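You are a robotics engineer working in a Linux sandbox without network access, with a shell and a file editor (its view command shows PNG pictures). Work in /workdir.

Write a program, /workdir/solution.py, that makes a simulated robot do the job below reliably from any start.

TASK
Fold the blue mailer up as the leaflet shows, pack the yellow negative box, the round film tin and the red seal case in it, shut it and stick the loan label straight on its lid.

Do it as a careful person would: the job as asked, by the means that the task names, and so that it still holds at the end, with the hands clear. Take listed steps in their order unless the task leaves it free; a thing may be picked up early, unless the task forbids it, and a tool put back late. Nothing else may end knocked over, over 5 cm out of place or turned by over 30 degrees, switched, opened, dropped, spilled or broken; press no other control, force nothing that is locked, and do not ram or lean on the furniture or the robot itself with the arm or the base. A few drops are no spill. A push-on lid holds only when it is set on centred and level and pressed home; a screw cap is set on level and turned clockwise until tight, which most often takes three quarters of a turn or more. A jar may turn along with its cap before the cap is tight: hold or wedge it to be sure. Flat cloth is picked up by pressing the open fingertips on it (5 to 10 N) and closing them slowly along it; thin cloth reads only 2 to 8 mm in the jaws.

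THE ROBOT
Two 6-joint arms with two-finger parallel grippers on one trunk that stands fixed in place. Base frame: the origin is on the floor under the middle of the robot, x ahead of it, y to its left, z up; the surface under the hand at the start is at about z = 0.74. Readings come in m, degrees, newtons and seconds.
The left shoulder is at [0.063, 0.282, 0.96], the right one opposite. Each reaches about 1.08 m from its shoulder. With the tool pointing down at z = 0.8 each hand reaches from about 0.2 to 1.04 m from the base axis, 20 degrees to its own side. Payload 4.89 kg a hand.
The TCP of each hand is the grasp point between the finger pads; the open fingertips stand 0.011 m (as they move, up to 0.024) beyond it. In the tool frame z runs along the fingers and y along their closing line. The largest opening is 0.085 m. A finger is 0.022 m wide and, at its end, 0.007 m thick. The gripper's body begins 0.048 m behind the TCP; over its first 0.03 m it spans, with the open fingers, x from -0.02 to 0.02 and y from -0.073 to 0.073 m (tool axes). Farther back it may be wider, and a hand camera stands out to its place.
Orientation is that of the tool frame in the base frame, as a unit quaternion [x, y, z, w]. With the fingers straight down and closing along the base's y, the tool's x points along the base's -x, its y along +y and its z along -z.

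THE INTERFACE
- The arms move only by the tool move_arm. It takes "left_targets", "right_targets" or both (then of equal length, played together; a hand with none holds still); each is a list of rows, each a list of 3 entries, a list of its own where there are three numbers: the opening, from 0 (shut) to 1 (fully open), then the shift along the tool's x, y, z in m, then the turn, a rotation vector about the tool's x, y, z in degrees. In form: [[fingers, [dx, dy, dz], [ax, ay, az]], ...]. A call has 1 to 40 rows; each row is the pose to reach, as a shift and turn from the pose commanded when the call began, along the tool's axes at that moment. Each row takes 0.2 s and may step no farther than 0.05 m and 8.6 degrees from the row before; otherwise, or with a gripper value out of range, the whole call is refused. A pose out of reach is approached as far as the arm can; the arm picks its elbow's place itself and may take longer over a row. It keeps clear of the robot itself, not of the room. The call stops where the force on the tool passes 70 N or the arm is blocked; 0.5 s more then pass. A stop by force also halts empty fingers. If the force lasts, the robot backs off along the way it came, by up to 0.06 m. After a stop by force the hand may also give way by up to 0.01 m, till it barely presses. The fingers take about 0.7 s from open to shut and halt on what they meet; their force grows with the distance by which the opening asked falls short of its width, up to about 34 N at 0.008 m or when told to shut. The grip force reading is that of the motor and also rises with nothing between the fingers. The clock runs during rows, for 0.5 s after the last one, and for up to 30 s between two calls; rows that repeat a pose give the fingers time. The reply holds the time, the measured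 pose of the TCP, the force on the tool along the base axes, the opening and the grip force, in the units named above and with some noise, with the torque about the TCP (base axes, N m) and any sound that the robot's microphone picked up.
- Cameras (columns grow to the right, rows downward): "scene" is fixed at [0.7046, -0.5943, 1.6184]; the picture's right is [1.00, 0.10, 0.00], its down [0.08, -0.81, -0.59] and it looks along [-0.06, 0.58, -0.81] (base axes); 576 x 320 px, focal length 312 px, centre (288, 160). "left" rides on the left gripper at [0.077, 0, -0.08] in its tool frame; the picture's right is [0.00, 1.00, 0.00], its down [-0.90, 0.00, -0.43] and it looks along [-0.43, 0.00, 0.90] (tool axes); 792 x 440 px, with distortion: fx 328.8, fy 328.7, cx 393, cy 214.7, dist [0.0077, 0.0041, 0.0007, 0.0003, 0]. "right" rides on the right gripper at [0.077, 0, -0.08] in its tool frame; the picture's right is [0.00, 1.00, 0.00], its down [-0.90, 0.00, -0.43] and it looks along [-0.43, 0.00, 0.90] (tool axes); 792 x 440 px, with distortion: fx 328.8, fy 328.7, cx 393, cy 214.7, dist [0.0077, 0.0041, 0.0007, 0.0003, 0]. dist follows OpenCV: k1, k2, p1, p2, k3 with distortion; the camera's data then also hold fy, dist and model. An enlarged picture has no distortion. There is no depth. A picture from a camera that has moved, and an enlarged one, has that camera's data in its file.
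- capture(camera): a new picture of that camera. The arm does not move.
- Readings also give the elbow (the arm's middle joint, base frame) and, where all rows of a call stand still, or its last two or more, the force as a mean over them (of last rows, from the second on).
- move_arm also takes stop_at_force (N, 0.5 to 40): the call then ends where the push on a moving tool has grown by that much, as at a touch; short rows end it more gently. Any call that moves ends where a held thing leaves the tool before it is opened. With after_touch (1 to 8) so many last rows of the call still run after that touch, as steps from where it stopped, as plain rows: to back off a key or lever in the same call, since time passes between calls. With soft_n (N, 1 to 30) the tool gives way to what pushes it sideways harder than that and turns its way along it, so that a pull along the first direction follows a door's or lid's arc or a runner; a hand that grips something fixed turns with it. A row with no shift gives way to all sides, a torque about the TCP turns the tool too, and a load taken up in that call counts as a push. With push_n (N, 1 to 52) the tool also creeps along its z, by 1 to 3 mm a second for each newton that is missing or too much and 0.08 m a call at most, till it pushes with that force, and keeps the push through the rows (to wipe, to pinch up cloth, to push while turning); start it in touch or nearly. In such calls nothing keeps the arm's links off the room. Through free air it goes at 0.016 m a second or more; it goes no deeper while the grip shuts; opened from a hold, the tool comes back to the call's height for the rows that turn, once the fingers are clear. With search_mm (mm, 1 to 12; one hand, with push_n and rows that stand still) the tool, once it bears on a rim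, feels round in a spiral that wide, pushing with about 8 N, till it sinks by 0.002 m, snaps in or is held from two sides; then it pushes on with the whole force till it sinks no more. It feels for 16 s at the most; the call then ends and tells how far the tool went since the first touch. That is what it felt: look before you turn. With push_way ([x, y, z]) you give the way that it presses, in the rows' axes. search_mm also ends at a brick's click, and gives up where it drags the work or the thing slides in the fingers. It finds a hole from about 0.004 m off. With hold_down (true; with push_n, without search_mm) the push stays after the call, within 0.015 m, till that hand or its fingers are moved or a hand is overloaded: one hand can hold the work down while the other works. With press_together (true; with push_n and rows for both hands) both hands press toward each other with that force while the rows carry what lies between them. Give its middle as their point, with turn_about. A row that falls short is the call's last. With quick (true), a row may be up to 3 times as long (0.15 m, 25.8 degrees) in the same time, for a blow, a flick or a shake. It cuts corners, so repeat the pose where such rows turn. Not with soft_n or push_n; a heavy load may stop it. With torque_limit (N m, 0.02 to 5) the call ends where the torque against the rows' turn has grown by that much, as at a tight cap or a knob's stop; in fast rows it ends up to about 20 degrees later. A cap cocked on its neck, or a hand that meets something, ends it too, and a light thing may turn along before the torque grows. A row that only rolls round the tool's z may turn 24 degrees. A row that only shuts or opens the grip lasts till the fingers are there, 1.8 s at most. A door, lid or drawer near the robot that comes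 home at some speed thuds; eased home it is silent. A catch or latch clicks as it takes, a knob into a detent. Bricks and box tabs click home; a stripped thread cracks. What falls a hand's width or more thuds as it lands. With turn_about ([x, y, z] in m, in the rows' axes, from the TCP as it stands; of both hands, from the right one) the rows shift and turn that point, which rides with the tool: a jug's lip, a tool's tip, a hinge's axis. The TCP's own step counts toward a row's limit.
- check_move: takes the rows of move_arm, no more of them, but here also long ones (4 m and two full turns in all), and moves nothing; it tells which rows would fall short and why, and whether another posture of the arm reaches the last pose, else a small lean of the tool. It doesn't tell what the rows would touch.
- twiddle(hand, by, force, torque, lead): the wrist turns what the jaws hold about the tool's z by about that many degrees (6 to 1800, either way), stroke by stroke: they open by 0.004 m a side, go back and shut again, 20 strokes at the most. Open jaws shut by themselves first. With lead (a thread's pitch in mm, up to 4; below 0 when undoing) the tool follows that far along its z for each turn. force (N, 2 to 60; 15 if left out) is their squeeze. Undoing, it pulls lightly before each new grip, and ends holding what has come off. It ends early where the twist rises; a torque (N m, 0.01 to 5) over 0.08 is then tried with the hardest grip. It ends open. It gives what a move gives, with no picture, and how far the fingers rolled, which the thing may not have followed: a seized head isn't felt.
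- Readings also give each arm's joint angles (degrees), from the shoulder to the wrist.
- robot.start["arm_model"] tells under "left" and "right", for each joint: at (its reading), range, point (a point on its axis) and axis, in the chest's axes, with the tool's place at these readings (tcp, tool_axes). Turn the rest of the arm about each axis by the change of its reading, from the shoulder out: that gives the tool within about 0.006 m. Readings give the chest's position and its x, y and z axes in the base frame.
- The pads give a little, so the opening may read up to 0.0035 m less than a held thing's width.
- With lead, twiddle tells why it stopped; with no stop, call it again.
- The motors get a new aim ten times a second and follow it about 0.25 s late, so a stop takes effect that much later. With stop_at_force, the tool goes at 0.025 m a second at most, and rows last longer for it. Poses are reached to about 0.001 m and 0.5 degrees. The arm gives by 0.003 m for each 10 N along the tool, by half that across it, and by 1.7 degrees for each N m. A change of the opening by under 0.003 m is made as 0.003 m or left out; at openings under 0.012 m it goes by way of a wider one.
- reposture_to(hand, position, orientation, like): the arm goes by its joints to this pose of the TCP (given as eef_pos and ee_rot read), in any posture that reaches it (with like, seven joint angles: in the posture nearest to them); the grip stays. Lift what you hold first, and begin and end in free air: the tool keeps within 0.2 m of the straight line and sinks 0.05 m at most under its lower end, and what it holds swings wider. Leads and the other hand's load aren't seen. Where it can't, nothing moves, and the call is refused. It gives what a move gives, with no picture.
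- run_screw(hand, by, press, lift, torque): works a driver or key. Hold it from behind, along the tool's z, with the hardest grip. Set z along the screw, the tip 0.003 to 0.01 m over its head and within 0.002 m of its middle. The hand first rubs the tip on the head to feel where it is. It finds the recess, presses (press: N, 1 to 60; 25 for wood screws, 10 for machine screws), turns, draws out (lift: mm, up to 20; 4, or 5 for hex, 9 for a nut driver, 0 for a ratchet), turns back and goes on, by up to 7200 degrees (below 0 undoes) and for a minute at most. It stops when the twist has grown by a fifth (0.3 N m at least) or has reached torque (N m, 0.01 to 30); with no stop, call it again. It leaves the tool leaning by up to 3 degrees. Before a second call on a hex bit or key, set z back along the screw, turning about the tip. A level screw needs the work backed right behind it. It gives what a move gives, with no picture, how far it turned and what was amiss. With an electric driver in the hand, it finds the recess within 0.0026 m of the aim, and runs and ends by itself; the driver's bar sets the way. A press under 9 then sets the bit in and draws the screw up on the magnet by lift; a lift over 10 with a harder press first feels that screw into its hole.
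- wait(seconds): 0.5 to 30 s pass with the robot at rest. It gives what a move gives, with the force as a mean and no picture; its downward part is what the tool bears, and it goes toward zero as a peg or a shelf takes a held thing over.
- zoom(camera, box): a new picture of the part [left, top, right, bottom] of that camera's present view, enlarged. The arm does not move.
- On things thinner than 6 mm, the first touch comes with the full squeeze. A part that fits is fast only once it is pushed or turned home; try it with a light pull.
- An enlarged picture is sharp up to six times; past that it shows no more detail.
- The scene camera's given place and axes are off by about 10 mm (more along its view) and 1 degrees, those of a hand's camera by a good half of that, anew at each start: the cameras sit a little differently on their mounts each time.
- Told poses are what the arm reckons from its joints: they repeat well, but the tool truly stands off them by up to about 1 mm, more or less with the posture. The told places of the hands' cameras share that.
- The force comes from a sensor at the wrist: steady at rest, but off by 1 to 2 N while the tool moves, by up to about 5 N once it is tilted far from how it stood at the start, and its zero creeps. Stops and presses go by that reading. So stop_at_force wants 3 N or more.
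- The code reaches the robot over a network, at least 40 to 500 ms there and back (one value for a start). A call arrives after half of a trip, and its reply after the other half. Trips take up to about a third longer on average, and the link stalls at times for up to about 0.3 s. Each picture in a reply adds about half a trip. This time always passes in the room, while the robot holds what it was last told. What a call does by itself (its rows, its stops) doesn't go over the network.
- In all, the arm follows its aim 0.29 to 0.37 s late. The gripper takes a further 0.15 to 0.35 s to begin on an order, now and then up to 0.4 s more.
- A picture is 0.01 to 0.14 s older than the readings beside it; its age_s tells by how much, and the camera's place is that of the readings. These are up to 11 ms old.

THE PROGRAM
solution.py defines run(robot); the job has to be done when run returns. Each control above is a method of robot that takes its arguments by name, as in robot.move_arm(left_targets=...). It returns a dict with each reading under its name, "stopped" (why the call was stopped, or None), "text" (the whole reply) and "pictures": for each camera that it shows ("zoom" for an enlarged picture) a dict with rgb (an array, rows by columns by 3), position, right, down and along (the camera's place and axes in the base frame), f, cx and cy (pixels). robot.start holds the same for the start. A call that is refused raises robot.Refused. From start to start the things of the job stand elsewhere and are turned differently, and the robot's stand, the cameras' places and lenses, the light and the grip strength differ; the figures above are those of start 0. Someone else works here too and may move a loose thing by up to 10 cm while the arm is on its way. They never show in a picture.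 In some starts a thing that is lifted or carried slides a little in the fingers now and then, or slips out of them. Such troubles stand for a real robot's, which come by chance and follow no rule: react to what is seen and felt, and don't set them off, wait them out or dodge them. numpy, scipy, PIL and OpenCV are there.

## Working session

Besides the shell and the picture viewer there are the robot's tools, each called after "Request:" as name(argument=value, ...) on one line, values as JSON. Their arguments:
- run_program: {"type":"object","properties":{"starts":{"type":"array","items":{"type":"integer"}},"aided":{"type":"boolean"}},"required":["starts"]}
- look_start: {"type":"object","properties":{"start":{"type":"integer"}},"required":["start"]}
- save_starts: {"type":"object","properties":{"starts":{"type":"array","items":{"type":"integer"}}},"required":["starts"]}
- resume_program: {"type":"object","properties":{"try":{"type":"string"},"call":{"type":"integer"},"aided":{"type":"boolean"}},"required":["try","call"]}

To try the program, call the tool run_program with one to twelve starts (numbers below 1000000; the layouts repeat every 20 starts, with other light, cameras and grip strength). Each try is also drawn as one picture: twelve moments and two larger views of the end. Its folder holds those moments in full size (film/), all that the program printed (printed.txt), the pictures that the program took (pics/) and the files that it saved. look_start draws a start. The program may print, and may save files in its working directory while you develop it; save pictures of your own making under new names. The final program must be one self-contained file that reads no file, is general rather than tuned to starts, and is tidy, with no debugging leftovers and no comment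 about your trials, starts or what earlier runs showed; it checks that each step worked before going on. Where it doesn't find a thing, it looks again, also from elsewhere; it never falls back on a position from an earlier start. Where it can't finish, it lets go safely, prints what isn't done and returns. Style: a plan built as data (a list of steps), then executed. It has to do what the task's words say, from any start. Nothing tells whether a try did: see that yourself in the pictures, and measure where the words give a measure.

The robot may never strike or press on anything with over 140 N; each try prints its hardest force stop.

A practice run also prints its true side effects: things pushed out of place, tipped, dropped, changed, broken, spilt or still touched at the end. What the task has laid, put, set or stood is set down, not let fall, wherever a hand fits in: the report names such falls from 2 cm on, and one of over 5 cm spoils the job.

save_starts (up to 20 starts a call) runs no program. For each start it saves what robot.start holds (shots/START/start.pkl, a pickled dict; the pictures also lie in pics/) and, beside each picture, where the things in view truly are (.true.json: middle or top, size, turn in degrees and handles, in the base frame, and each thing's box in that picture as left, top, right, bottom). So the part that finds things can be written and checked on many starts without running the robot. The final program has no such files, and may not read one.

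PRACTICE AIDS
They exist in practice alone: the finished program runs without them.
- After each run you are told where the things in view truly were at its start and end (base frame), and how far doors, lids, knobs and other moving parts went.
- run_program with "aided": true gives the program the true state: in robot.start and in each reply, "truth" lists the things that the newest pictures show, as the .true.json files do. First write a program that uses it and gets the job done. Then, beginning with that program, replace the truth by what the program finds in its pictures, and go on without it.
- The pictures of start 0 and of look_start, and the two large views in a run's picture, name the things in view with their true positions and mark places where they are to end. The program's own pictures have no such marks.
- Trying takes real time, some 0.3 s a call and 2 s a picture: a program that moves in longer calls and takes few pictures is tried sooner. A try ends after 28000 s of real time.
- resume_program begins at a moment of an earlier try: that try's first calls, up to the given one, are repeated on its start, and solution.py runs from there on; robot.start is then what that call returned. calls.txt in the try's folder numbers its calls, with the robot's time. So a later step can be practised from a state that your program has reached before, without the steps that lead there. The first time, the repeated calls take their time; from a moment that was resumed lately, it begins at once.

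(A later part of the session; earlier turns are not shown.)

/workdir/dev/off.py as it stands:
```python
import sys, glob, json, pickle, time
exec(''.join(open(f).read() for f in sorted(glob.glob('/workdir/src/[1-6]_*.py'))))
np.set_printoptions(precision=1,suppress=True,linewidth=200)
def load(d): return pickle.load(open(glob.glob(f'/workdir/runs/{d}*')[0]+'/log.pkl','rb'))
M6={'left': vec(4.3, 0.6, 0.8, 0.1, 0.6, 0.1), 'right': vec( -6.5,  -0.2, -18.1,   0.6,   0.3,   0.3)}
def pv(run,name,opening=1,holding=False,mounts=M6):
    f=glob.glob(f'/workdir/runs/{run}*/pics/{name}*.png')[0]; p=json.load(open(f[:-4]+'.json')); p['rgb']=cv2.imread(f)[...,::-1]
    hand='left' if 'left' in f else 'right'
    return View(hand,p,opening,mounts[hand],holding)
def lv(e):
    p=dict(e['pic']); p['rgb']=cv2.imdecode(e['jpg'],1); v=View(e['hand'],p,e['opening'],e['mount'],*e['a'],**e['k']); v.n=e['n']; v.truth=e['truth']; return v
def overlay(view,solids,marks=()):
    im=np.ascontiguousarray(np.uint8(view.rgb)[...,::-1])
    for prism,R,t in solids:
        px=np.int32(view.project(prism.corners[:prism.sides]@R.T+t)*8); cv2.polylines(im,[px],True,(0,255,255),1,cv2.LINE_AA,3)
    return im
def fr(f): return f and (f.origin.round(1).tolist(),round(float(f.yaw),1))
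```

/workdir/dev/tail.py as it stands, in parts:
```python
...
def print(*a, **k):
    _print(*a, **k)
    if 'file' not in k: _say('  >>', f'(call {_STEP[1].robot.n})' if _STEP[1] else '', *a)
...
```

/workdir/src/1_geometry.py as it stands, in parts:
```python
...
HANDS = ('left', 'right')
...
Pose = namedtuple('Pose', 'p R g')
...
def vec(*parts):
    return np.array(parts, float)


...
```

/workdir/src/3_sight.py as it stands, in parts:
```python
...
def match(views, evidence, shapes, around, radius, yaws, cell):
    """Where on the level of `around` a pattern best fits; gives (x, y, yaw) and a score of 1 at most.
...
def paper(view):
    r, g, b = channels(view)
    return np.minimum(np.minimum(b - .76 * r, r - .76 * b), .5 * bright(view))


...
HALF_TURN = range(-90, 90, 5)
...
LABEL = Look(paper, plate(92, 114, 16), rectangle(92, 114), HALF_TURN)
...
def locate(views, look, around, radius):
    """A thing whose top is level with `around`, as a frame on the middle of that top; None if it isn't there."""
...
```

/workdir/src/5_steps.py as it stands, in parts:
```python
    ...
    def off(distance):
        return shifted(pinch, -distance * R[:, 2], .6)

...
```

Request:
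run_program(starts=[302,310], aided=true)

```text
start 302: the program ran to its end; ended at 239 s after 131 calls; force stops 4, the hardest at 70 N; side effects: none; picture: runs/052_start302/film.png
truly, at the start (base frame, m): blue mailer middle [0.551, -0.099, 0.741], turned -109.0 degrees; yellow negative box middle [0.67, 0.245, 0.753], turned -90.0 degrees; blue mailer inside top [0.555, -0.1, 0.743], turned -109.0 degrees; round film tin middle [0.589, 0.245, 0.753], turned -90.0 degrees; red seal case middle [0.508, 0.245, 0.753], turned -90.0 degrees; loan label middle [0.625, -0.392, 0.815], turned -126.0 degrees; pine loan tray middle [0.59, 0.245, 0.745], turned -90.0 degrees; blue mailer right outer wall middle [0.506, -0.231, 0.741], turned to 0.0 degrees (shut 90.0, open 0.0); blue mailer right wall top middle [0.494, -0.264, 0.741], turned to 0.0 degrees (shut 90.0, open 0.0); blue mailer right back ear middle [0.595, -0.254, 0.741], turned to 0.0 degrees (shut 90.0, open 0.0); blue mailer right inner wall middle [0.483, -0.297, 0.741], turned to 0.0 degrees (shut 90.0, open 0.0); blue mailer right front ear middle [0.421, -0.194, 0.741], turned to -0.0 degrees (shut 90.0, open 0.0); blue mailer left inner wall middle [0.619, 0.099, 0.741], turned to 0.0 degrees (shut 90.0, open 0.0); blue mailer back wall middle [0.639, -0.129, 0.741], turned to 0.0 degrees (shut 90.0, open 0.0); small yellow t-shirt middle [0.849, 0.403, 0.783], its own corners (two of the hem, then the upper outer ends) [[0.786, 0.415, 0.747], [0.865, 0.427, 0.747], [0.872, 0.335, 0.766], [0.793, 0.46, 0.746]], the middle of its top edge [0.94, 0.348, 0.746], 15% lying open; blue mailer front wall middle [0.463, -0.069, 0.741], turned to 0.0 degrees (shut 90.0, open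 0.0)
truly, at the end (base frame, m): blue mailer middle [0.573, -0.095, 0.741], turned -99.0 degrees; yellow negative box middle [0.67, 0.245, 0.753], turned -90.0 degrees; blue mailer inside top [0.577, -0.095, 0.743], turned -99.0 degrees; round film tin middle [0.589, 0.245, 0.753], turned -90.0 degrees; red seal case middle [0.508, 0.245, 0.753], turned -90.0 degrees; loan label middle [0.575, -0.114, 0.743], turned -104.0 degrees; blue mailer left wall top middle [0.601, 0.078, 0.742], turned to 0.1 degrees (shut 90.0, open 0.0); blue mailer left inner wall middle [0.607, 0.112, 0.742], turned to -0.0 degrees (shut 90.0, open 0.0); blue mailer right wall top middle [0.544, -0.267, 0.742], turned to 0.2 degrees (shut 90.0, open 0.0); blue mailer right inner wall middle [0.539, -0.301, 0.742], turned to -0.0 degrees (shut 90.0, open 0.0); blue mailer left outer wall middle [0.595, 0.043, 0.742], turned to 0.4 degrees (shut 90.0, open 0.0); blue mailer right outer wall middle [0.55, -0.233, 0.742], turned to 0.0 degrees (shut 90.0, open 0.0); blue mailer left front ear middle [0.504, 0.051, 0.742], turned to 0.5 degrees (shut 90.0, open 0.0); blue mailer right front ear middle [0.461, -0.211, 0.742], turned to 0.0 degrees (shut 90.0, open 0.0); blue mailer left back ear middle [0.685, 0.021, 0.742], turned to 0.4 degrees (shut 90.0, open 0.0); blue mailer right back ear middle [0.642, -0.24, 0.742], turned to 0.0 degrees (shut 90.0, open 0.0)
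truly, parts that move: blue mailer right outer wall turns from 90 (shut) to 0 (open) degrees: 0 at the start, 0 to 0 on the way, 0 at the end; blue mailer right wall top turns from 90 (shut) to 0 (open) degrees: 0 at the start, 0 to 0.2 on the way, 0.2 at the end; blue mailer right back ear turns from 90 (shut) to 0 (open) degrees: 0 at the start, 0 to 0 on the way, 0 at the end; blue mailer right inner wall turns from 90 (shut) to 0 (open) degrees: 0 at the start, 0 to 0 on the way, -0 at the end; blue mailer right front ear turns from 90 (shut) to 0 (open) degrees: -0 at the start, -0 to -0 on the way, 0 at the end; blue mailer left inner wall turns from 90 (shut) to 0 (open) degrees: 0 at the start, 0 to 0 on the way, -0 at the end; blue mailer back wall turns from 90 (shut) to 0 (open) degrees: 0 at the start, -0.4 to 0.1 on the way, -0 at the end; blue mailer front wall turns from 90 (shut) to 0 (open) degrees: 0 at the start, -0.3 to 0 on the way, 0 at the end
Hitch in "press the label on": stopped in row 23 (right hand): the force on the tool passed its limit at 70 N (the readings are from after the stop); the commanded pose is now the measured one
Hitch in "press the label on": stopped in row 11 (right hand): the force on the tool passed its limit at 70 N (the readings are from after the stop); the commanded pose is now the measured one
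Hitch in "press the label on": stopped in row 28 (right hand): the force on the tool passed its limit at 70 N (the readings are from after the stop); the commanded pose is now the measured one
Hitch in "press the label on": stopped in row 5 (right hand): the force on the tool passed its limit at 70 N (the readings are from after the stop); the commanded pose is now the measured one
Not done: press the label on; unwind

start 310: the program ran to its end; ended at 178 s after 91 calls; force stops 0; side effects: none; picture: runs/052_start310/film.png
truly, at the start (base frame, m): blue mailer middle [0.623, 0.006, 0.741], turned -96.0 degrees; yellow negative box middle [0.664, 0.367, 0.753], turned 175.0 degrees; blue mailer inside top [0.627, 0.006, 0.743], turned -96.0 degrees; round film tin middle [0.671, 0.448, 0.753], turned 175.0 degrees; red seal case middle [0.678, 0.529, 0.753], turned 175.0 degrees; loan label middle [0.73, -0.295, 0.815], turned -63.0 degrees; pine loan tray middle [0.671, 0.447, 0.745], turned 175.0 degrees; blue mailer right outer wall middle [0.609, -0.133, 0.741], turned to 0.0 degrees (shut 90.0, open 0.0); blue mailer right back ear middle [0.701, -0.134, 0.741], turned to 0.0 degrees (shut 90.0, open 0.0); blue mailer right wall top middle [0.606, -0.168, 0.741], turned to 0.0 degrees (shut 90.0, open 0.0); blue mailer back wall middle [0.715, -0.002, 0.741], turned to 0.0 degrees (shut 90.0, open 0.0); blue mailer right front ear middle [0.519, -0.116, 0.741], turned to -0.0 degrees (shut 90.0, open 0.0); blue mailer right inner wall middle [0.602, -0.202, 0.741], turned to 0.0 degrees (shut 90.0, open 0.0); blue mailer front wall middle [0.53, 0.015, 0.741], turned to 0.0 degrees (shut 90.0, open 0.0); blue mailer right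 lid wing middle [0.796, -0.131, 0.741], turned to 0.0 degrees (shut 90.0, open 0.0); blue mailer lid middle [0.806, -0.011, 0.741], turned to 0.0 degrees (shut 90.0, open 0.0)
truly, at the end (base frame, m): blue mailer middle [0.626, 0.008, 0.741], turned -95.0 degrees; yellow negative box middle [0.664, 0.367, 0.753], turned 175.0 degrees; blue mailer inside top [0.63, 0.008, 0.743], turned -95.0 degrees; round film tin middle [0.671, 0.448, 0.753], turned 175.0 degrees; red seal case middle [0.678, 0.529, 0.753], turned 175.0 degrees; loan label middle [0.625, -0.008, 0.743], turned -96.0 degrees; blue mailer left wall top middle [0.642, 0.182, 0.742], turned to -0.0 degrees (shut 90.0, open 0.0); blue mailer right wall top middle [0.609, -0.166, 0.742], turned to -0.0 degrees (shut 90.0, open 0.0); blue mailer left inner wall middle [0.645, 0.216, 0.742], turned to -0.0 degrees (shut 90.0, open 0.0); blue mailer right inner wall middle [0.606, -0.2, 0.742], turned to -0.0 degrees (shut 90.0, open 0.0); blue mailer left outer wall middle [0.639, 0.147, 0.742], turned to 0.0 degrees (shut 90.0, open 0.0); blue mailer right outer wall middle [0.612, -0.131, 0.742], turned to 0.0 degrees (shut 90.0, open 0.0); blue mailer right front ear middle [0.522, -0.115, 0.742], turned to 0.0 degrees (shut 90.0, open 0.0); blue mailer left front ear middle [0.547, 0.149, 0.742], turned to 0.0 degrees (shut 90.0, open 0.0); blue mailer left back ear middle [0.729, 0.131, 0.742], turned to 0.0 degrees (shut 90.0, open 0.0); blue mailer right back ear middle [0.704, -0.132, 0.742], turned to 0.0 degrees (shut 90.0, open 0.0)
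truly, parts that move: blue mailer right outer wall turns from 90 (shut) to 0 (open) degrees: 0 at the start, 0 to 0 on the way, 0 at the end; blue mailer right back ear turns from 90 (shut) to 0 (open) degrees: 0 at the start, 0 to 0 on the way, 0 at the end; blue mailer right wall top turns from 90 (shut) to 0 (open) degrees: 0 at the start, 0 to 0 on the way, -0 at the end; blue mailer back wall turns from 90 (shut) to 0 (open) degrees: 0 at the start, 0 to 0 on the way, 0 at the end; blue mailer right front ear turns from 90 (shut) to 0 (open) degrees: -0 at the start, -0 to -0 on the way, 0 at the end; blue mailer right inner wall turns from 90 (shut) to 0 (open) degrees: 0 at the start, 0 to 0 on the way, -0 at the end; blue mailer front wall turns from 90 (shut) to 0 (open) degrees: 0 at the start, 0 to 0 on the way, 0 at the end; blue mailer right lid wing turns from 90 (shut) to 0 (open) degrees: 0 at the start, 0 to 0 on the way, 0 at the end
All done.
```

```bash
cd /workdir; for d in runs/05*; do echo == $d; stat -c '%y' $d/log.pkl; cut -c1-200 $d/log.txt; done
```

```text
== runs/051_start303
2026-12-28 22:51:15.918826285 +0000
[0] call 0 t=0 find the mailer, the tray and the label
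  track [16, 17] fit 0.89 1.4s x=468 y=39 yaw=-11
[1] call 17 t=26 lay the label on the lid
   label [16, 17] None (array([ 161.5, -283.1,   72. ]), np.float64(9.5), 0)
  track [34, 35] fit 0.84 1.4s x=586 y=40 yaw=-2
  track [57] fit 0.76 2.0s x=587 y=40 yaw=-2
    call 59  [] {'right': [-7, -64, 13]} [0.4]
   label [63] [ 2.   7.1 -1.2] (array([ 2.6,  5.9, 13. ]), np.float64(-1.4), 6)
   label [68] [-3.7 -5.1  2.4] (array([-4. , -6.3, 10. ]), np.float64(1.6), 3)
   label [73] [ 1.4  0.5 -0. ] (array([ 1.8, -1.2, 10. ]), np.float64(-0.4), 0)
  track [95, 96] fit 0.85 0.9s x=587 y=39 yaw=-2
   label [95, 96] [ 1.3  0.9 -0.3] (array([ 1.8, -0.2,  0. ]), np.float64(-0.4), 0)
[2] call 96 t=131 press the label on
   label [95, 96] [ 1.3  0.9 -0.3] (array([ 1.8, -0.2,  0. ]), np.float64(-0.4), 0)
    call 103 stopped in row 21 (right hand): the force on the tool passed its limit at 70 N (the readings are from after the stop); the commanded pose is now the measured one [] {'right': [0, 0, 0]} [
  >> (call 103) Hitch in "press the label on": stopped in row 21 (right hand): the force on the tool passed its limit at 70 N (the readings are from after the stop); the commanded pose is now the meas
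  track [106, 107] fit 0.88 1.2s x=588 y=40 yaw=-2
   label [106, 107] [ 1.2  0.8 -0.3] (array([1.4, 0.2, 0. ]), np.float64(-0.4), 0)
    call 113 stopped in row 11 (right hand): the force on the tool passed its limit at 70 N (the readings are from after the stop); the commanded pose is now the measured one [] {'right': [0, -1, 2]} 
  >> (call 113) Hitch in "press the label on": stopped in row 11 (right hand): the force on the tool passed its limit at 70 N (the readings are from after the stop); the commanded pose is now the meas
  track [116, 117] fit 0.84 1.1s x=588 y=40 yaw=-2
   label [116, 117] [ 1.1  0.8 -0.2] (array([1.1, 0.3, 0. ]), np.float64(-0.4), 0)
    call 124 stopped in row 14 (right hand): the force on the tool passed its limit at 70 N (the readings are from after the stop); the commanded pose is now the measured one [] {'right': [0, 1, 1]} [
  >> (call 124) Hitch in "press the label on": stopped in row 14 (right hand): the force on the tool passed its limit at 70 N (the readings are from after the stop); the commanded pose is now the meas
  track [127, 128] fit 0.86 0.8s x=589 y=41 yaw=-2
   label [127, 128] [ 1.1  0.7 -0.3] (array([ 1.2, -0.5,  0. ]), np.float64(-0.3), 0)
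    call 134 stopped in row 17 (right hand): the force on the tool passed its limit at 70 N (the readings are from after the stop); the commanded pose is now the measured one [] {'right': [0, 0, 2]} [
  >> (call 134) Hitch in "press the label on": stopped in row 17 (right hand): the force on the tool passed its limit at 70 N (the readings are from after the stop); the commanded pose is now the meas
  track [137, 138] fit 0.86 1.3s x=590 y=40 yaw=-2
  >> (call 138) Not done: press the label on; unwind
end call 138 t=232 cpu=22
== runs/051_start315
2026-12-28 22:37:44.586804432 +0000
[0] call 0 t=0 find the mailer, the tray and the label
  track [16, 17] fit 0.85 1.2s x=567 y=-49 yaw=-12
[1] call 17 t=21 lay the label on the lid
   label [16, 17] None (array([  41.4, -336.2,   72. ]), np.float64(8.0), 0)
  track [34, 35] fit 0.84 1.1s x=586 y=-64 yaw=-2
  >> (call 46) Hitch in "lay the label on the lid": the label has been moved
  track [49, 50] fit 0.83 1.1s x=586 y=-64 yaw=-2
   label [49, 50] None (array([ -38.8, -324.2,   72. ]), np.float64(-1.7), 0)
  >> (call 61) Hitch in "lay the label on the lid": the label has been moved
  track [64, 65] fit 0.84 1.4s x=586 y=-64 yaw=-2
   label [64, 65] None (array([ -38.9, -324.3,   72. ]), np.float64(-1.7), 0)
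  >> (call 76) Hitch in "lay the label on the lid": the label has been moved
  track [79, 80] fit 0.82 1.0s x=587 y=-64 yaw=-2
   label [79, 80] None (array([ -38.7, -324.4,   72. ]), np.float64(-1.7), 0)
  >> (call 91) Hitch in "lay the label on the lid": the label has been moved
  track [94, 95] fit 0.81 2.9s x=586 y=-65 yaw=-2
   label [94, 95] None (array([ -38.6, -324.2,   72. ]), np.float64(-1.7), 0)
  >> (call 95) Not done: lay the label on the lid; press the label on; unwind
end call 95 t=95 cpu=21
== runs/052_start302
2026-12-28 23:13:13.790861781 +0000
[0] call 0 t=0 find the mailer, the tray and the label
  track [16, 17] fit 0.90 0.9s x=551 y=-98 yaw=-19
[1] call 17 t=27 lay the label on the lid
   label [16, 17] None (array([ 163.1, -236.3,   72. ]), np.float64(-17.1), 0)
  track [34, 35] fit 0.90 0.9s x=578 y=-95 yaw=-14
  track [56] fit 0.86 0.7s x=579 y=-96 yaw=-14
   label [62] [ 2.9 -0.4 -3.8] (array([ 5. , -0.3, 10. ]), np.float64(-4.2), 0)
   label [67] [-0.1  0.7  0.2] (array([ 1.6,  0.9, 11. ]), np.float64(-0.2), 0)
  track [89, 90] fit 0.88 1.0s x=573 y=-94 yaw=-9
   label [89, 90] [ 3.2  0.1 -4.3] (array([ 3.9, -0.7,  1. ]), np.float64(-4.8), 0)
[2] call 90 t=135 press the label on
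   label [89, 90] [ 3.2  0.1 -4.3] (array([ 3.9, -0.7,  1. ]), np.float64(-4.8), 0)
    call 96 stopped in row 23 (right hand): the force on the tool passed its limit at 70 N (the readings are from after the stop); the commanded pose is now the measured one [] {'right': [0, 0, 2]} [0
  >> (call 96) Hitch in "press the label on": stopped in row 23 (right hand): the force on the tool passed its limit at 70 N (the readings are from after the stop); the commanded pose is now the measu
  track [99, 100] fit 0.85 1.2s x=573 y=-94 yaw=-9
   label [99, 100] [ 3.4  0.3 -4.2] (array([ 3.7, -0.6,  1. ]), np.float64(-4.8), 0)
    call 106 stopped in row 11 (right hand): the force on the tool passed its limit at 70 N (the readings are from after the stop); the commanded pose is now the measured one [] {'right': [0, 0, 0]} [
  >> (call 106) Hitch in "press the label on": stopped in row 11 (right hand): the force on the tool passed its limit at 70 N (the readings are from after the stop); the commanded pose is now the meas
  track [109, 110] fit 0.85 1.2s x=573 y=-94 yaw=-9
   label [109, 110] [ 3.4  0.4 -4.4] (array([ 3.7, -0.5,  1. ]), np.float64(-4.8), 0)
    call 117 stopped in row 28 (right hand): the force on the tool passed its limit at 70 N (the readings are from after the stop); the commanded pose is now the measured one [] {'right': [0, -1, 1]} 
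  >> (call 117) Hitch in "press the label on": stopped in row 28 (right hand): the force on the tool passed its limit at 70 N (the readings are from after the stop); the commanded pose is now the meas
  track [120, 121] fit 0.86 1.1s x=573 y=-94 yaw=-9
   label [120, 121] [ 3.3 -0.4 -4.4] (array([ 3. , -0.7,  0. ]), np.float64(-4.8), 0)
    call 127 stopped in row 5 (right hand): the force on the tool passed its limit at 70 N (the readings are from after the stop); the commanded pose is now the measured one [] {'right': [0, -1, 1]} [
  >> (call 127) Hitch in "press the label on": stopped in row 5 (right hand): the force on the tool passed its limit at 70 N (the readings are from after the stop); the commanded pose is now the measu
  track [130, 131] fit 0.85 1.1s x=573 y=-94 yaw=-9
  >> (call 131) Not done: press the label on; unwind
end call 131 t=237 cpu=19
== runs/052_start310
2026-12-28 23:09:20.962855510 +0000
[0] call 0 t=0 find the mailer, the tray and the label
  track [16, 17] fit 0.91 1.2s x=622 y=6 yaw=-6
[1] call 17 t=23 lay the label on the lid
   label [16, 17] None (array([ 135.4, -270.4,   72. ]), np.float64(32.7), 0)
  track [38] fit 0.88 0.8s x=622 y=6 yaw=-6
   label [44] [-0.3  1.6 -0.4] (array([ 1.3,  1.8, 10. ]), np.float64(-0.2), 0)
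  track [66, 67] fit 0.89 1.0s x=622 y=5 yaw=-6
   label [66, 67] [-0.7  2.7 -0.6] (array([-0.5,  2.8,  1. ]), np.float64(-0.4), 0)
[2] call 67 t=87 press the label on
   label [66, 67] [-0.7  2.7 -0.6] (array([-0.5,  2.8,  1. ]), np.float64(-0.4), 0)
  track [85, 86] fit 0.89 1.2s x=625 y=7 yaw=-6
   label [85, 86] [-0.8  2.3 -0.8] (array([-0.9,  2.8,  0. ]), np.float64(-0.4), 0)
[3] call 86 t=172 unwind
clock: 174.8
left_eef_pos: [0.605, 0.1855, 1.1256]
left_ee_rot: [0.704, 0.702, -0.076, 0.078]
left_wrist_force: [-0.4, -0.1, 0.2]
left_moment: [0.07, -0.08, 0.03]
left_width: 0.0853
left_grasp_force: 0.0
left_joint angles: [5.0, 9.1, 0.0, 83.9, 94.2, 77.5, -85.0]
left_elbow: [0.126, 0.4069, 1.38]
ri
clock: 175.9
left_eef_pos: [0.6052, 0.1854, 1.1254]
left_ee_rot: [0.704, 0.702, -0.076, 0.078]
left_wrist_force: [-0.3, -0.3, 0.0]
left_moment: [0.08, -0.08, 0.04]
left_width: 0.0853
left_grasp_force: 0.0
left_joint angles: [5.0, 9.1, 0.0, 83.9, 94.2, 77.5, -85.0]
left_elbow: [0.126, 0.4069, 1.38]
r
  track [90, 91] fit 0.93 1.2s x=625 y=7 yaw=-6
  >> (call 91) All done.
end call 91 t=177 cpu=16
```

```bash
cd /workdir; cat > /tmp/a.py <<'E'
exec(open('/workdir/dev/off.py').read())
L=load('051_start315'); V={e['n']:e for e in L if e['kind']=='view'}; v=lv(V[46]); f=V[46]['state']['frames']['feeder']; print(np.round(f,1))
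ev=np.tanh(paper(v) / (.02 * v.rgb.sum(-1) + 2)); print(match([v],lambda v:ev,LABEL.shapes,vec(*f[:2],815),40,HALF_TURN,2), fr(locate([v],LABEL,vec(*f[:2],815),40)))
a=np.hstack([np.uint8(v.rgb[...,::-1]),np.uint8(np.dstack([ev*127+128]*3))])
L=load('051_start303'); V={e['n']:e for e in L if e['kind']=='view'}; b=np.uint8(lv(V[63]).rgb[...,::-1])
for e in L:
    if e['kind']=='play' and 55<=e['n'][0]<=66: print(e['n'],{h:(np.round(Pose(*e['measured'][h]).p),np.round(Pose(*e['measured'][h]).R[:,2]*100)) for h in HANDS},re.findall(r'wrist_force: (\[.*?\])',e['text']))
L=load('052_start302'); V={e['n']:e for e in L if e['kind']=='view'}; c=np.uint8(lv(V[67]).rgb[...,::-1])
cv2.imwrite('/tmp/a.png',np.vstack([a,np.hstack([b,c])]))
for e in L:
    if e['kind']=='play' and 64<=e['n'][0]<=90: print(e['n'],list(e['paths']),re.findall(r'wrist_force: (\[.*?\])',e['text']),[(t['centre'],t['yaw']) for t in e.get('truth') or [] if t['name'] in('blue mailer','loan label')])
E
python3 /tmp/a.py
```

```text
[ 537.1 -407.    -4.1  815. ]
(array([ 521.1, -401. ,  -15. ]), np.float32(0.58159673)) ([519.4, -404.3, 815.0], -11.6)
(55, 55) {'left': (array([588.,  12., 921.]), array([  0.,  30., -95.])), 'right': (array([ 533., -329.,  920.]), array([ 74., -43., -52.]))} ['[-1.4, 1.0, 0.3]', '[0.2, -0.2, 0.4]']
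(58, 58) {'left': (array([590.,  33., 912.]), array([  3.,  31., -95.])), 'right': (array([563.,  -7., 838.]), array([ 76., -37., -54.]))} ['[6.2, 64.2, -12.0]', '[-6.6, -64.0, 12.8]']
(61, 61) {'left': (array([587.,  12., 921.]), array([  0.,  30., -95.])), 'right': (array([539., -10., 773.]), array([ 73., -52., -45.]))} ['[-1.1, 1.1, 0.9]', '[0.8, -0.3, 1.1]']
(64, 64) {'left': (array([587.,  12., 921.]), array([  0.,  30., -95.])), 'right': (array([537., -18., 779.]), array([ 76., -44., -48.]))} ['[-0.8, 1.0, 1.1]', '[0.6, -0.2, 0.2]']
(66, 66) {'left': (array([587.,  12., 921.]), array([  0.,  30., -95.])), 'right': (array([536., -27., 768.]), array([ 74., -43., -52.]))} ['[-1.2, 1.1, 0.8]', '[0.5, -0.5, 0.9]']
(65, 65) ['right'] ['[0.5, -0.4, -0.2]', '[1.4, -1.8, 0.1]'] [([0.573, -0.094, 0.742], -99.0), ([0.578, -0.113, 0.754], -104.0)]
(68, 68) ['left'] ['[-0.9, 2.3, 0.6]', '[1.3, -1.4, -0.2]'] [([0.573, -0.094, 0.742], -99.0), ([0.578, -0.113, 0.754], -104.0)]
(70, 70) ['left'] ['[-0.2, 1.7, 1.8]', '[1.4, -1.6, -0.5]'] [([0.573, -0.094, 0.742], -99.0), ([0.578, -0.113, 0.753], -104.0)]
(72, 72) ['left'] ['[-1.1, 1.6, 1.0]', '[1.3, -1.4, 0.0]'] [([0.573, -0.094, 0.742], -99.0), ([0.578, -0.113, 0.753], -104.0)]
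(74, 74) ['left'] ['[-0.5, 2.1, 0.2]', '[1.6, -1.6, -0.1]'] [([0.573, -0.094, 0.742], -99.0), ([0.578, -0.113, 0.753], -104.0)]
(76, 76) ['left'] ['[-1.0, 1.9, 1.5]', '[1.5, -1.4, -0.2]'] [([0.573, -0.095, 0.742], -99.0), ([0.578, -0.113, 0.753], -104.0)]
(78, 78) ['left'] ['[-3.0, 2.6, 9.5]', '[1.9, -1.6, -0.3]'] [([0.573, -0.095, 0.741], -99.0), ([0.578, -0.113, 0.753], -104.0)]
(80, 80) ['right'] ['[-3.1, 2.3, 9.4]', '[1.9, -1.5, 0.5]'] [([0.573, -0.095, 0.741], -99.0), ([0.577, -0.113, 0.751], -104.0)]
(82, 82) ['right'] ['[-2.9, 2.5, 8.9]', '[1.6, -1.8, 0.0]'] [([0.573, -0.095, 0.741], -99.0), ([0.576, -0.113, 0.744], -104.0)]
(84, 84) ['left'] ['[-1.0, 1.1, 0.0]', '[1.9, -1.7, -0.1]'] [([0.573, -0.095, 0.741], -99.0), ([0.576, -0.113, 0.744], -104.0)]
(86, 86) ['right'] ['[-1.5, 1.2, 0.7]', '[1.0, -0.4, -0.3]'] [([0.573, -0.095, 0.741], -99.0), ([0.576, -0.113, 0.744], -104.0)]
(88, 88) ['left', 'right'] ['[-0.6, 0.9, 0.2]', '[0.0, -0.5, -1.1]'] []
```

View /tmp/a.png

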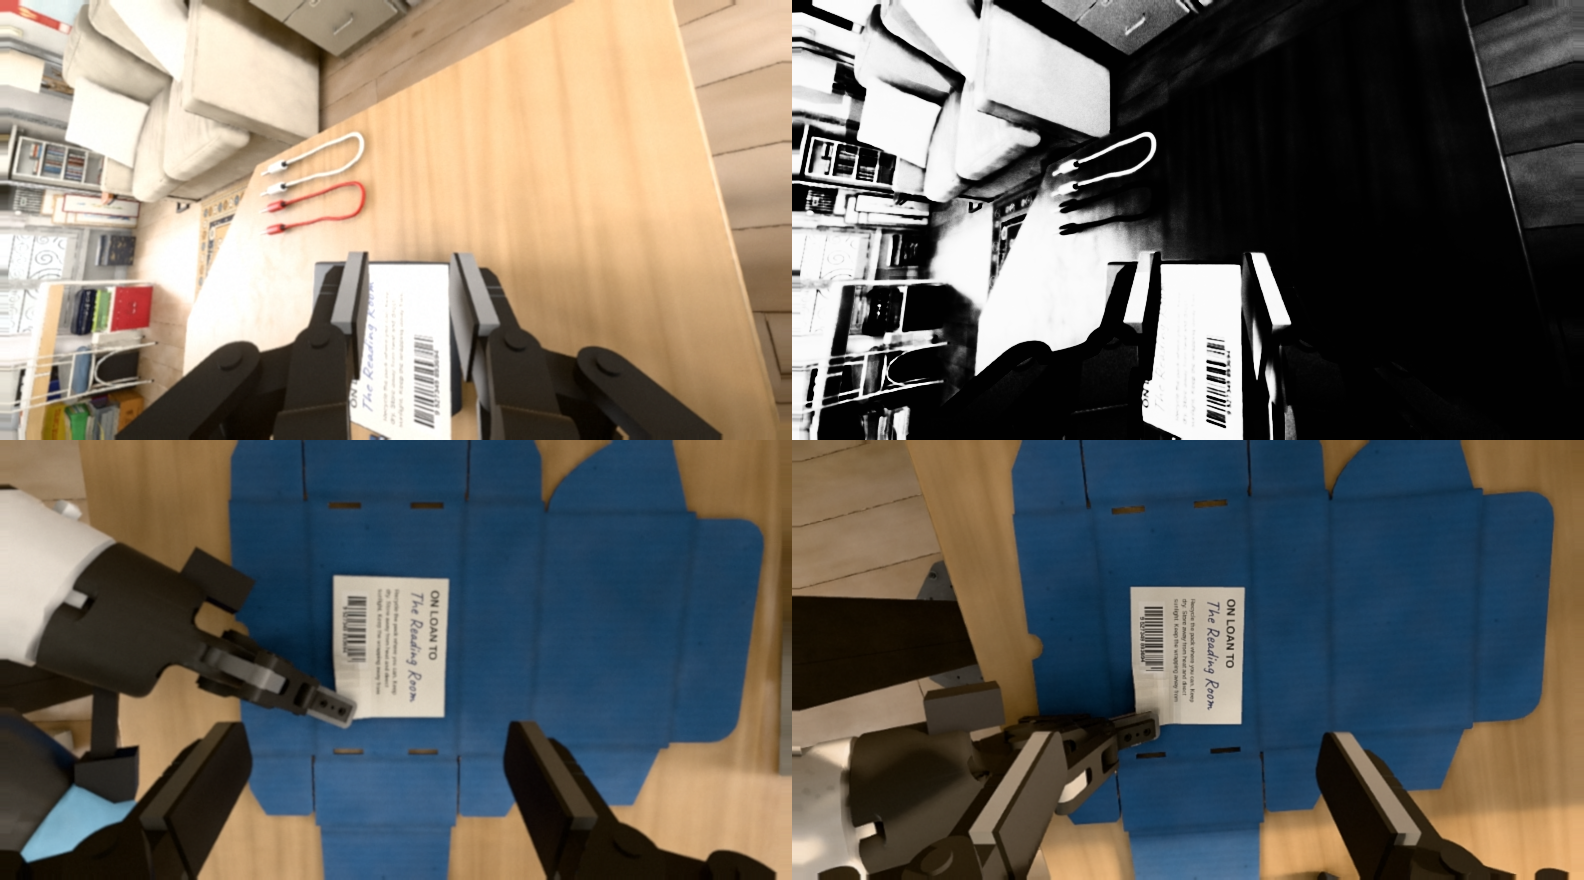

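```bash
cd /workdir; cat > /tmp/a.py <<'E'
exec(open('/workdir/dev/off.py').read())
L=load('052_start302')
for e in L:
    if e['kind']=='play' and 18<=e['n'][0]<=66: print(e['n'],list(e['paths']),re.findall(r'wrist_force: (\[.*?\])',e['text']),[(t['centre'],t['yaw']) for t in e.get('truth') or [] if t['name'] in('blue mailer','label feeder')], np.round(Pose(*e['measured']['right']).p))
    if e['kind']=='view' and 34<=e['n']<=67: print('   view',e['n'],[(t['centre'],t['yaw']) for t in e.get('truth') or [] if t['name'] in('blue mailer',)])
E
python3 /tmp/a.py | cut -c1-200; sed -n 60,75p dev/model.py
```

```text
(18, 18) ['left', 'right'] ['[-0.9, 0.1, 0.4]', '[-0.1, -0.1, 0.5]'] [([0.551, -0.099, 0.741], -109.0)] [ 468. -237.  856.]
(21, 21) ['left', 'right'] ['[-0.4, 0.6, 0.4]', '[-0.1, 0.0, -0.1]'] [([0.551, -0.099, 0.741], -109.0)] [ 497. -233.  773.]
(23, 23) ['left'] ['[-1.1, -0.8, 0.8]', '[0.2, 0.0, -0.2]'] [([0.551, -0.099, 0.741], -109.0)] [ 496. -233.  773.]
(25, 25) ['right'] ['[-1.1, -1.0, 0.4]', '[1.1, -0.3, 0.7]'] [([0.551, -0.099, 0.742], -109.0)] [ 496. -233.  767.]
(27, 27) ['left', 'right'] ['[-0.3, 0.0, 7.8]', '[-1.1, -0.8, 9.9]'] [([0.551, -0.099, 0.741], -109.0)] [ 496. -233.  766.]
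(29, 29) ['left', 'right'] ['[-2.3, -0.1, 9.2]', '[-4.7, -0.8, 11.7]'] [([0.578, -0.096, 0.741], -104.0)] [ 548. -235.  766.]
(31, 31) ['left', 'right'] ['[-0.3, 0.4, 0.3]', '[0.4, -0.4, -0.3]'] [([0.578, -0.096, 0.742], -104.0)] [ 522. -245.  856.]
(33, 33) ['left', 'right'] ['[-1.5, 0.9, 0.4]', '[-0.1, -0.7, 0.2]'] [] [ 485. -266. 1086.]
   view 34 [([0.578, -0.096, 0.742], -104.0)]
   view 35 [([0.578, -0.096, 0.742], -104.0)]
(36, 36) ['right'] ['[-1.6, 1.1, -0.1]', '[0.3, -0.1, -0.2]'] [] [ 620. -399. 1141.]
   view 37 [([0.578, -0.096, 0.742], -104.0)]
(38, 38) ['right'] ['[-1.4, 1.2, 0.1]', '[0.2, -0.4, -0.2]'] [] [ 627. -388. 1043.]
   view 39 [([0.578, -0.096, 0.742], -104.0)]
(41, 41) ['right'] ['[-0.3, 1.0, 0.3]', '[0.9, -1.2, 0.3]'] [([0.578, -0.096, 0.742], -104.0), ([0.655, -0.414, 0.777], -126.0)] [ 519. -377.  912.]
   view 43 [([0.578, -0.096, 0.742], -104.0)]
(44, 44) ['right'] ['[-0.9, 0.3, 0.4]', '[1.0, -1.3, -0.1]'] [([0.578, -0.096, 0.742], -104.0), ([0.655, -0.414, 0.777], -126.0)] [ 524. -381.  831.]
(46, 46) ['right'] ['[-1.0, -0.1, 0.9]', '[1.2, -0.9, -0.3]'] [([0.578, -0.096, 0.742], -104.0), ([0.655, -0.414, 0.777], -126.0)] [ 557. -405.  832.]
(48, 48) ['right'] ['[-0.9, 0.2, 0.9]', '[1.6, -1.2, 0.1]'] [([0.578, -0.096, 0.742], -104.0), ([0.655, -0.414, 0.777], -126.0)] [ 558. -406.  836.]
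(50, 50) ['right'] ['[-0.1, 0.5, -0.7]', '[2.6, -1.2, -0.3]'] [([0.578, -0.096, 0.742], -104.0), ([0.654, -0.414, 0.777], -126.0)] [ 576. -419.  862.]
(52, 52) ['right'] ['[-0.5, 0.7, 0.5]', '[1.5, -1.1, -0.3]'] [([0.578, -0.096, 0.742], -104.0), ([0.654, -0.414, 0.777], -126.0)] [ 564. -410.  919.]
(54, 54) ['right', 'left'] ['[0.3, -0.8, 0.3]', '[1.3, -1.5, 0.1]'] [([0.578, -0.096, 0.742], -104.0), ([0.654, -0.414, 0.777], -126.0)] [ 564. -411.  919.]
   view 56 [([0.578, -0.096, 0.742], -104.0)]
(57, 57) ['right'] ['[-0.9, 17.2, -0.6]', '[2.8, -19.4, 1.1]'] [([0.578, -0.096, 0.742], -104.0)] [ 550. -135.  840.]
   view 59 [([0.578, -0.096, 0.742], -104.0)]
(60, 60) ['right'] ['[0.3, 0.3, 0.3]', '[2.3, -1.5, 0.0]'] [([0.577, -0.096, 0.742], -104.0)] [ 517. -152.  767.]
   view 62 [([0.577, -0.096, 0.742], -104.0)]
(63, 63) ['right'] ['[0.4, 0.3, 0.3]', '[1.4, -1.4, -0.4]'] [([0.577, -0.096, 0.754], -103.0)] [ 516. -153.  778.]
(65, 65) ['right'] ['[0.5, -0.4, -0.2]', '[1.4, -1.8, 0.1]'] [([0.573, -0.094, 0.742], -99.0)] [ 517. -155.  767.]
   view 67 [([0.573, -0.094, 0.742], -99.0)]
    q.append(np.array([(38*math.cos(a), 38*math.sin(a), -z) for a in np.linspace(0, 6.283, 24) for z in range(100, 316, 10)]))
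    q.append(prism([(-22, -83), (22, -83), (22, -120), (-22, -120)], 12, 6)+[-42, 0, 0])
    q.append(prism([(-22, -82), (22, -82), (22, -115), (-22, -115)], 17, 6)+[82, 0, 0])
    q.append(prism([(-15, -105), (15, -105), (15, -125), (-15, -125)], 14, 6)+[52, 0, 0])
    for p in q: P.append(p); pad += [False]*len(p)
    _H[g] = np.vstack(P), np.array(pad); return _H[g]
def place(tip, R, g=0, off=(0, 0)):
    return np.array(tip, float)-R@[off[0], off[1], tiplen(g)], R, g
def hand(pose):
    p, R, g = pose; P, pad = handpts(g); return P@R.T+p, pad
ARM = pickle.load(open('/workdir/shots/0/start.pkl', 'rb'))['arm_model']
J = [0, 1, 3, 4, 5, 6]
def fk(h, q):
    m = ARM[h]; R = np.eye(3); t = np.array([0, 0, .96]); pts = []; ax = []
    for j, a in zip(J, q):
        o = np.array(m['point'][j]); w = np.array(m['axis'][j]); w = w/np.linalg.norm(w)
```

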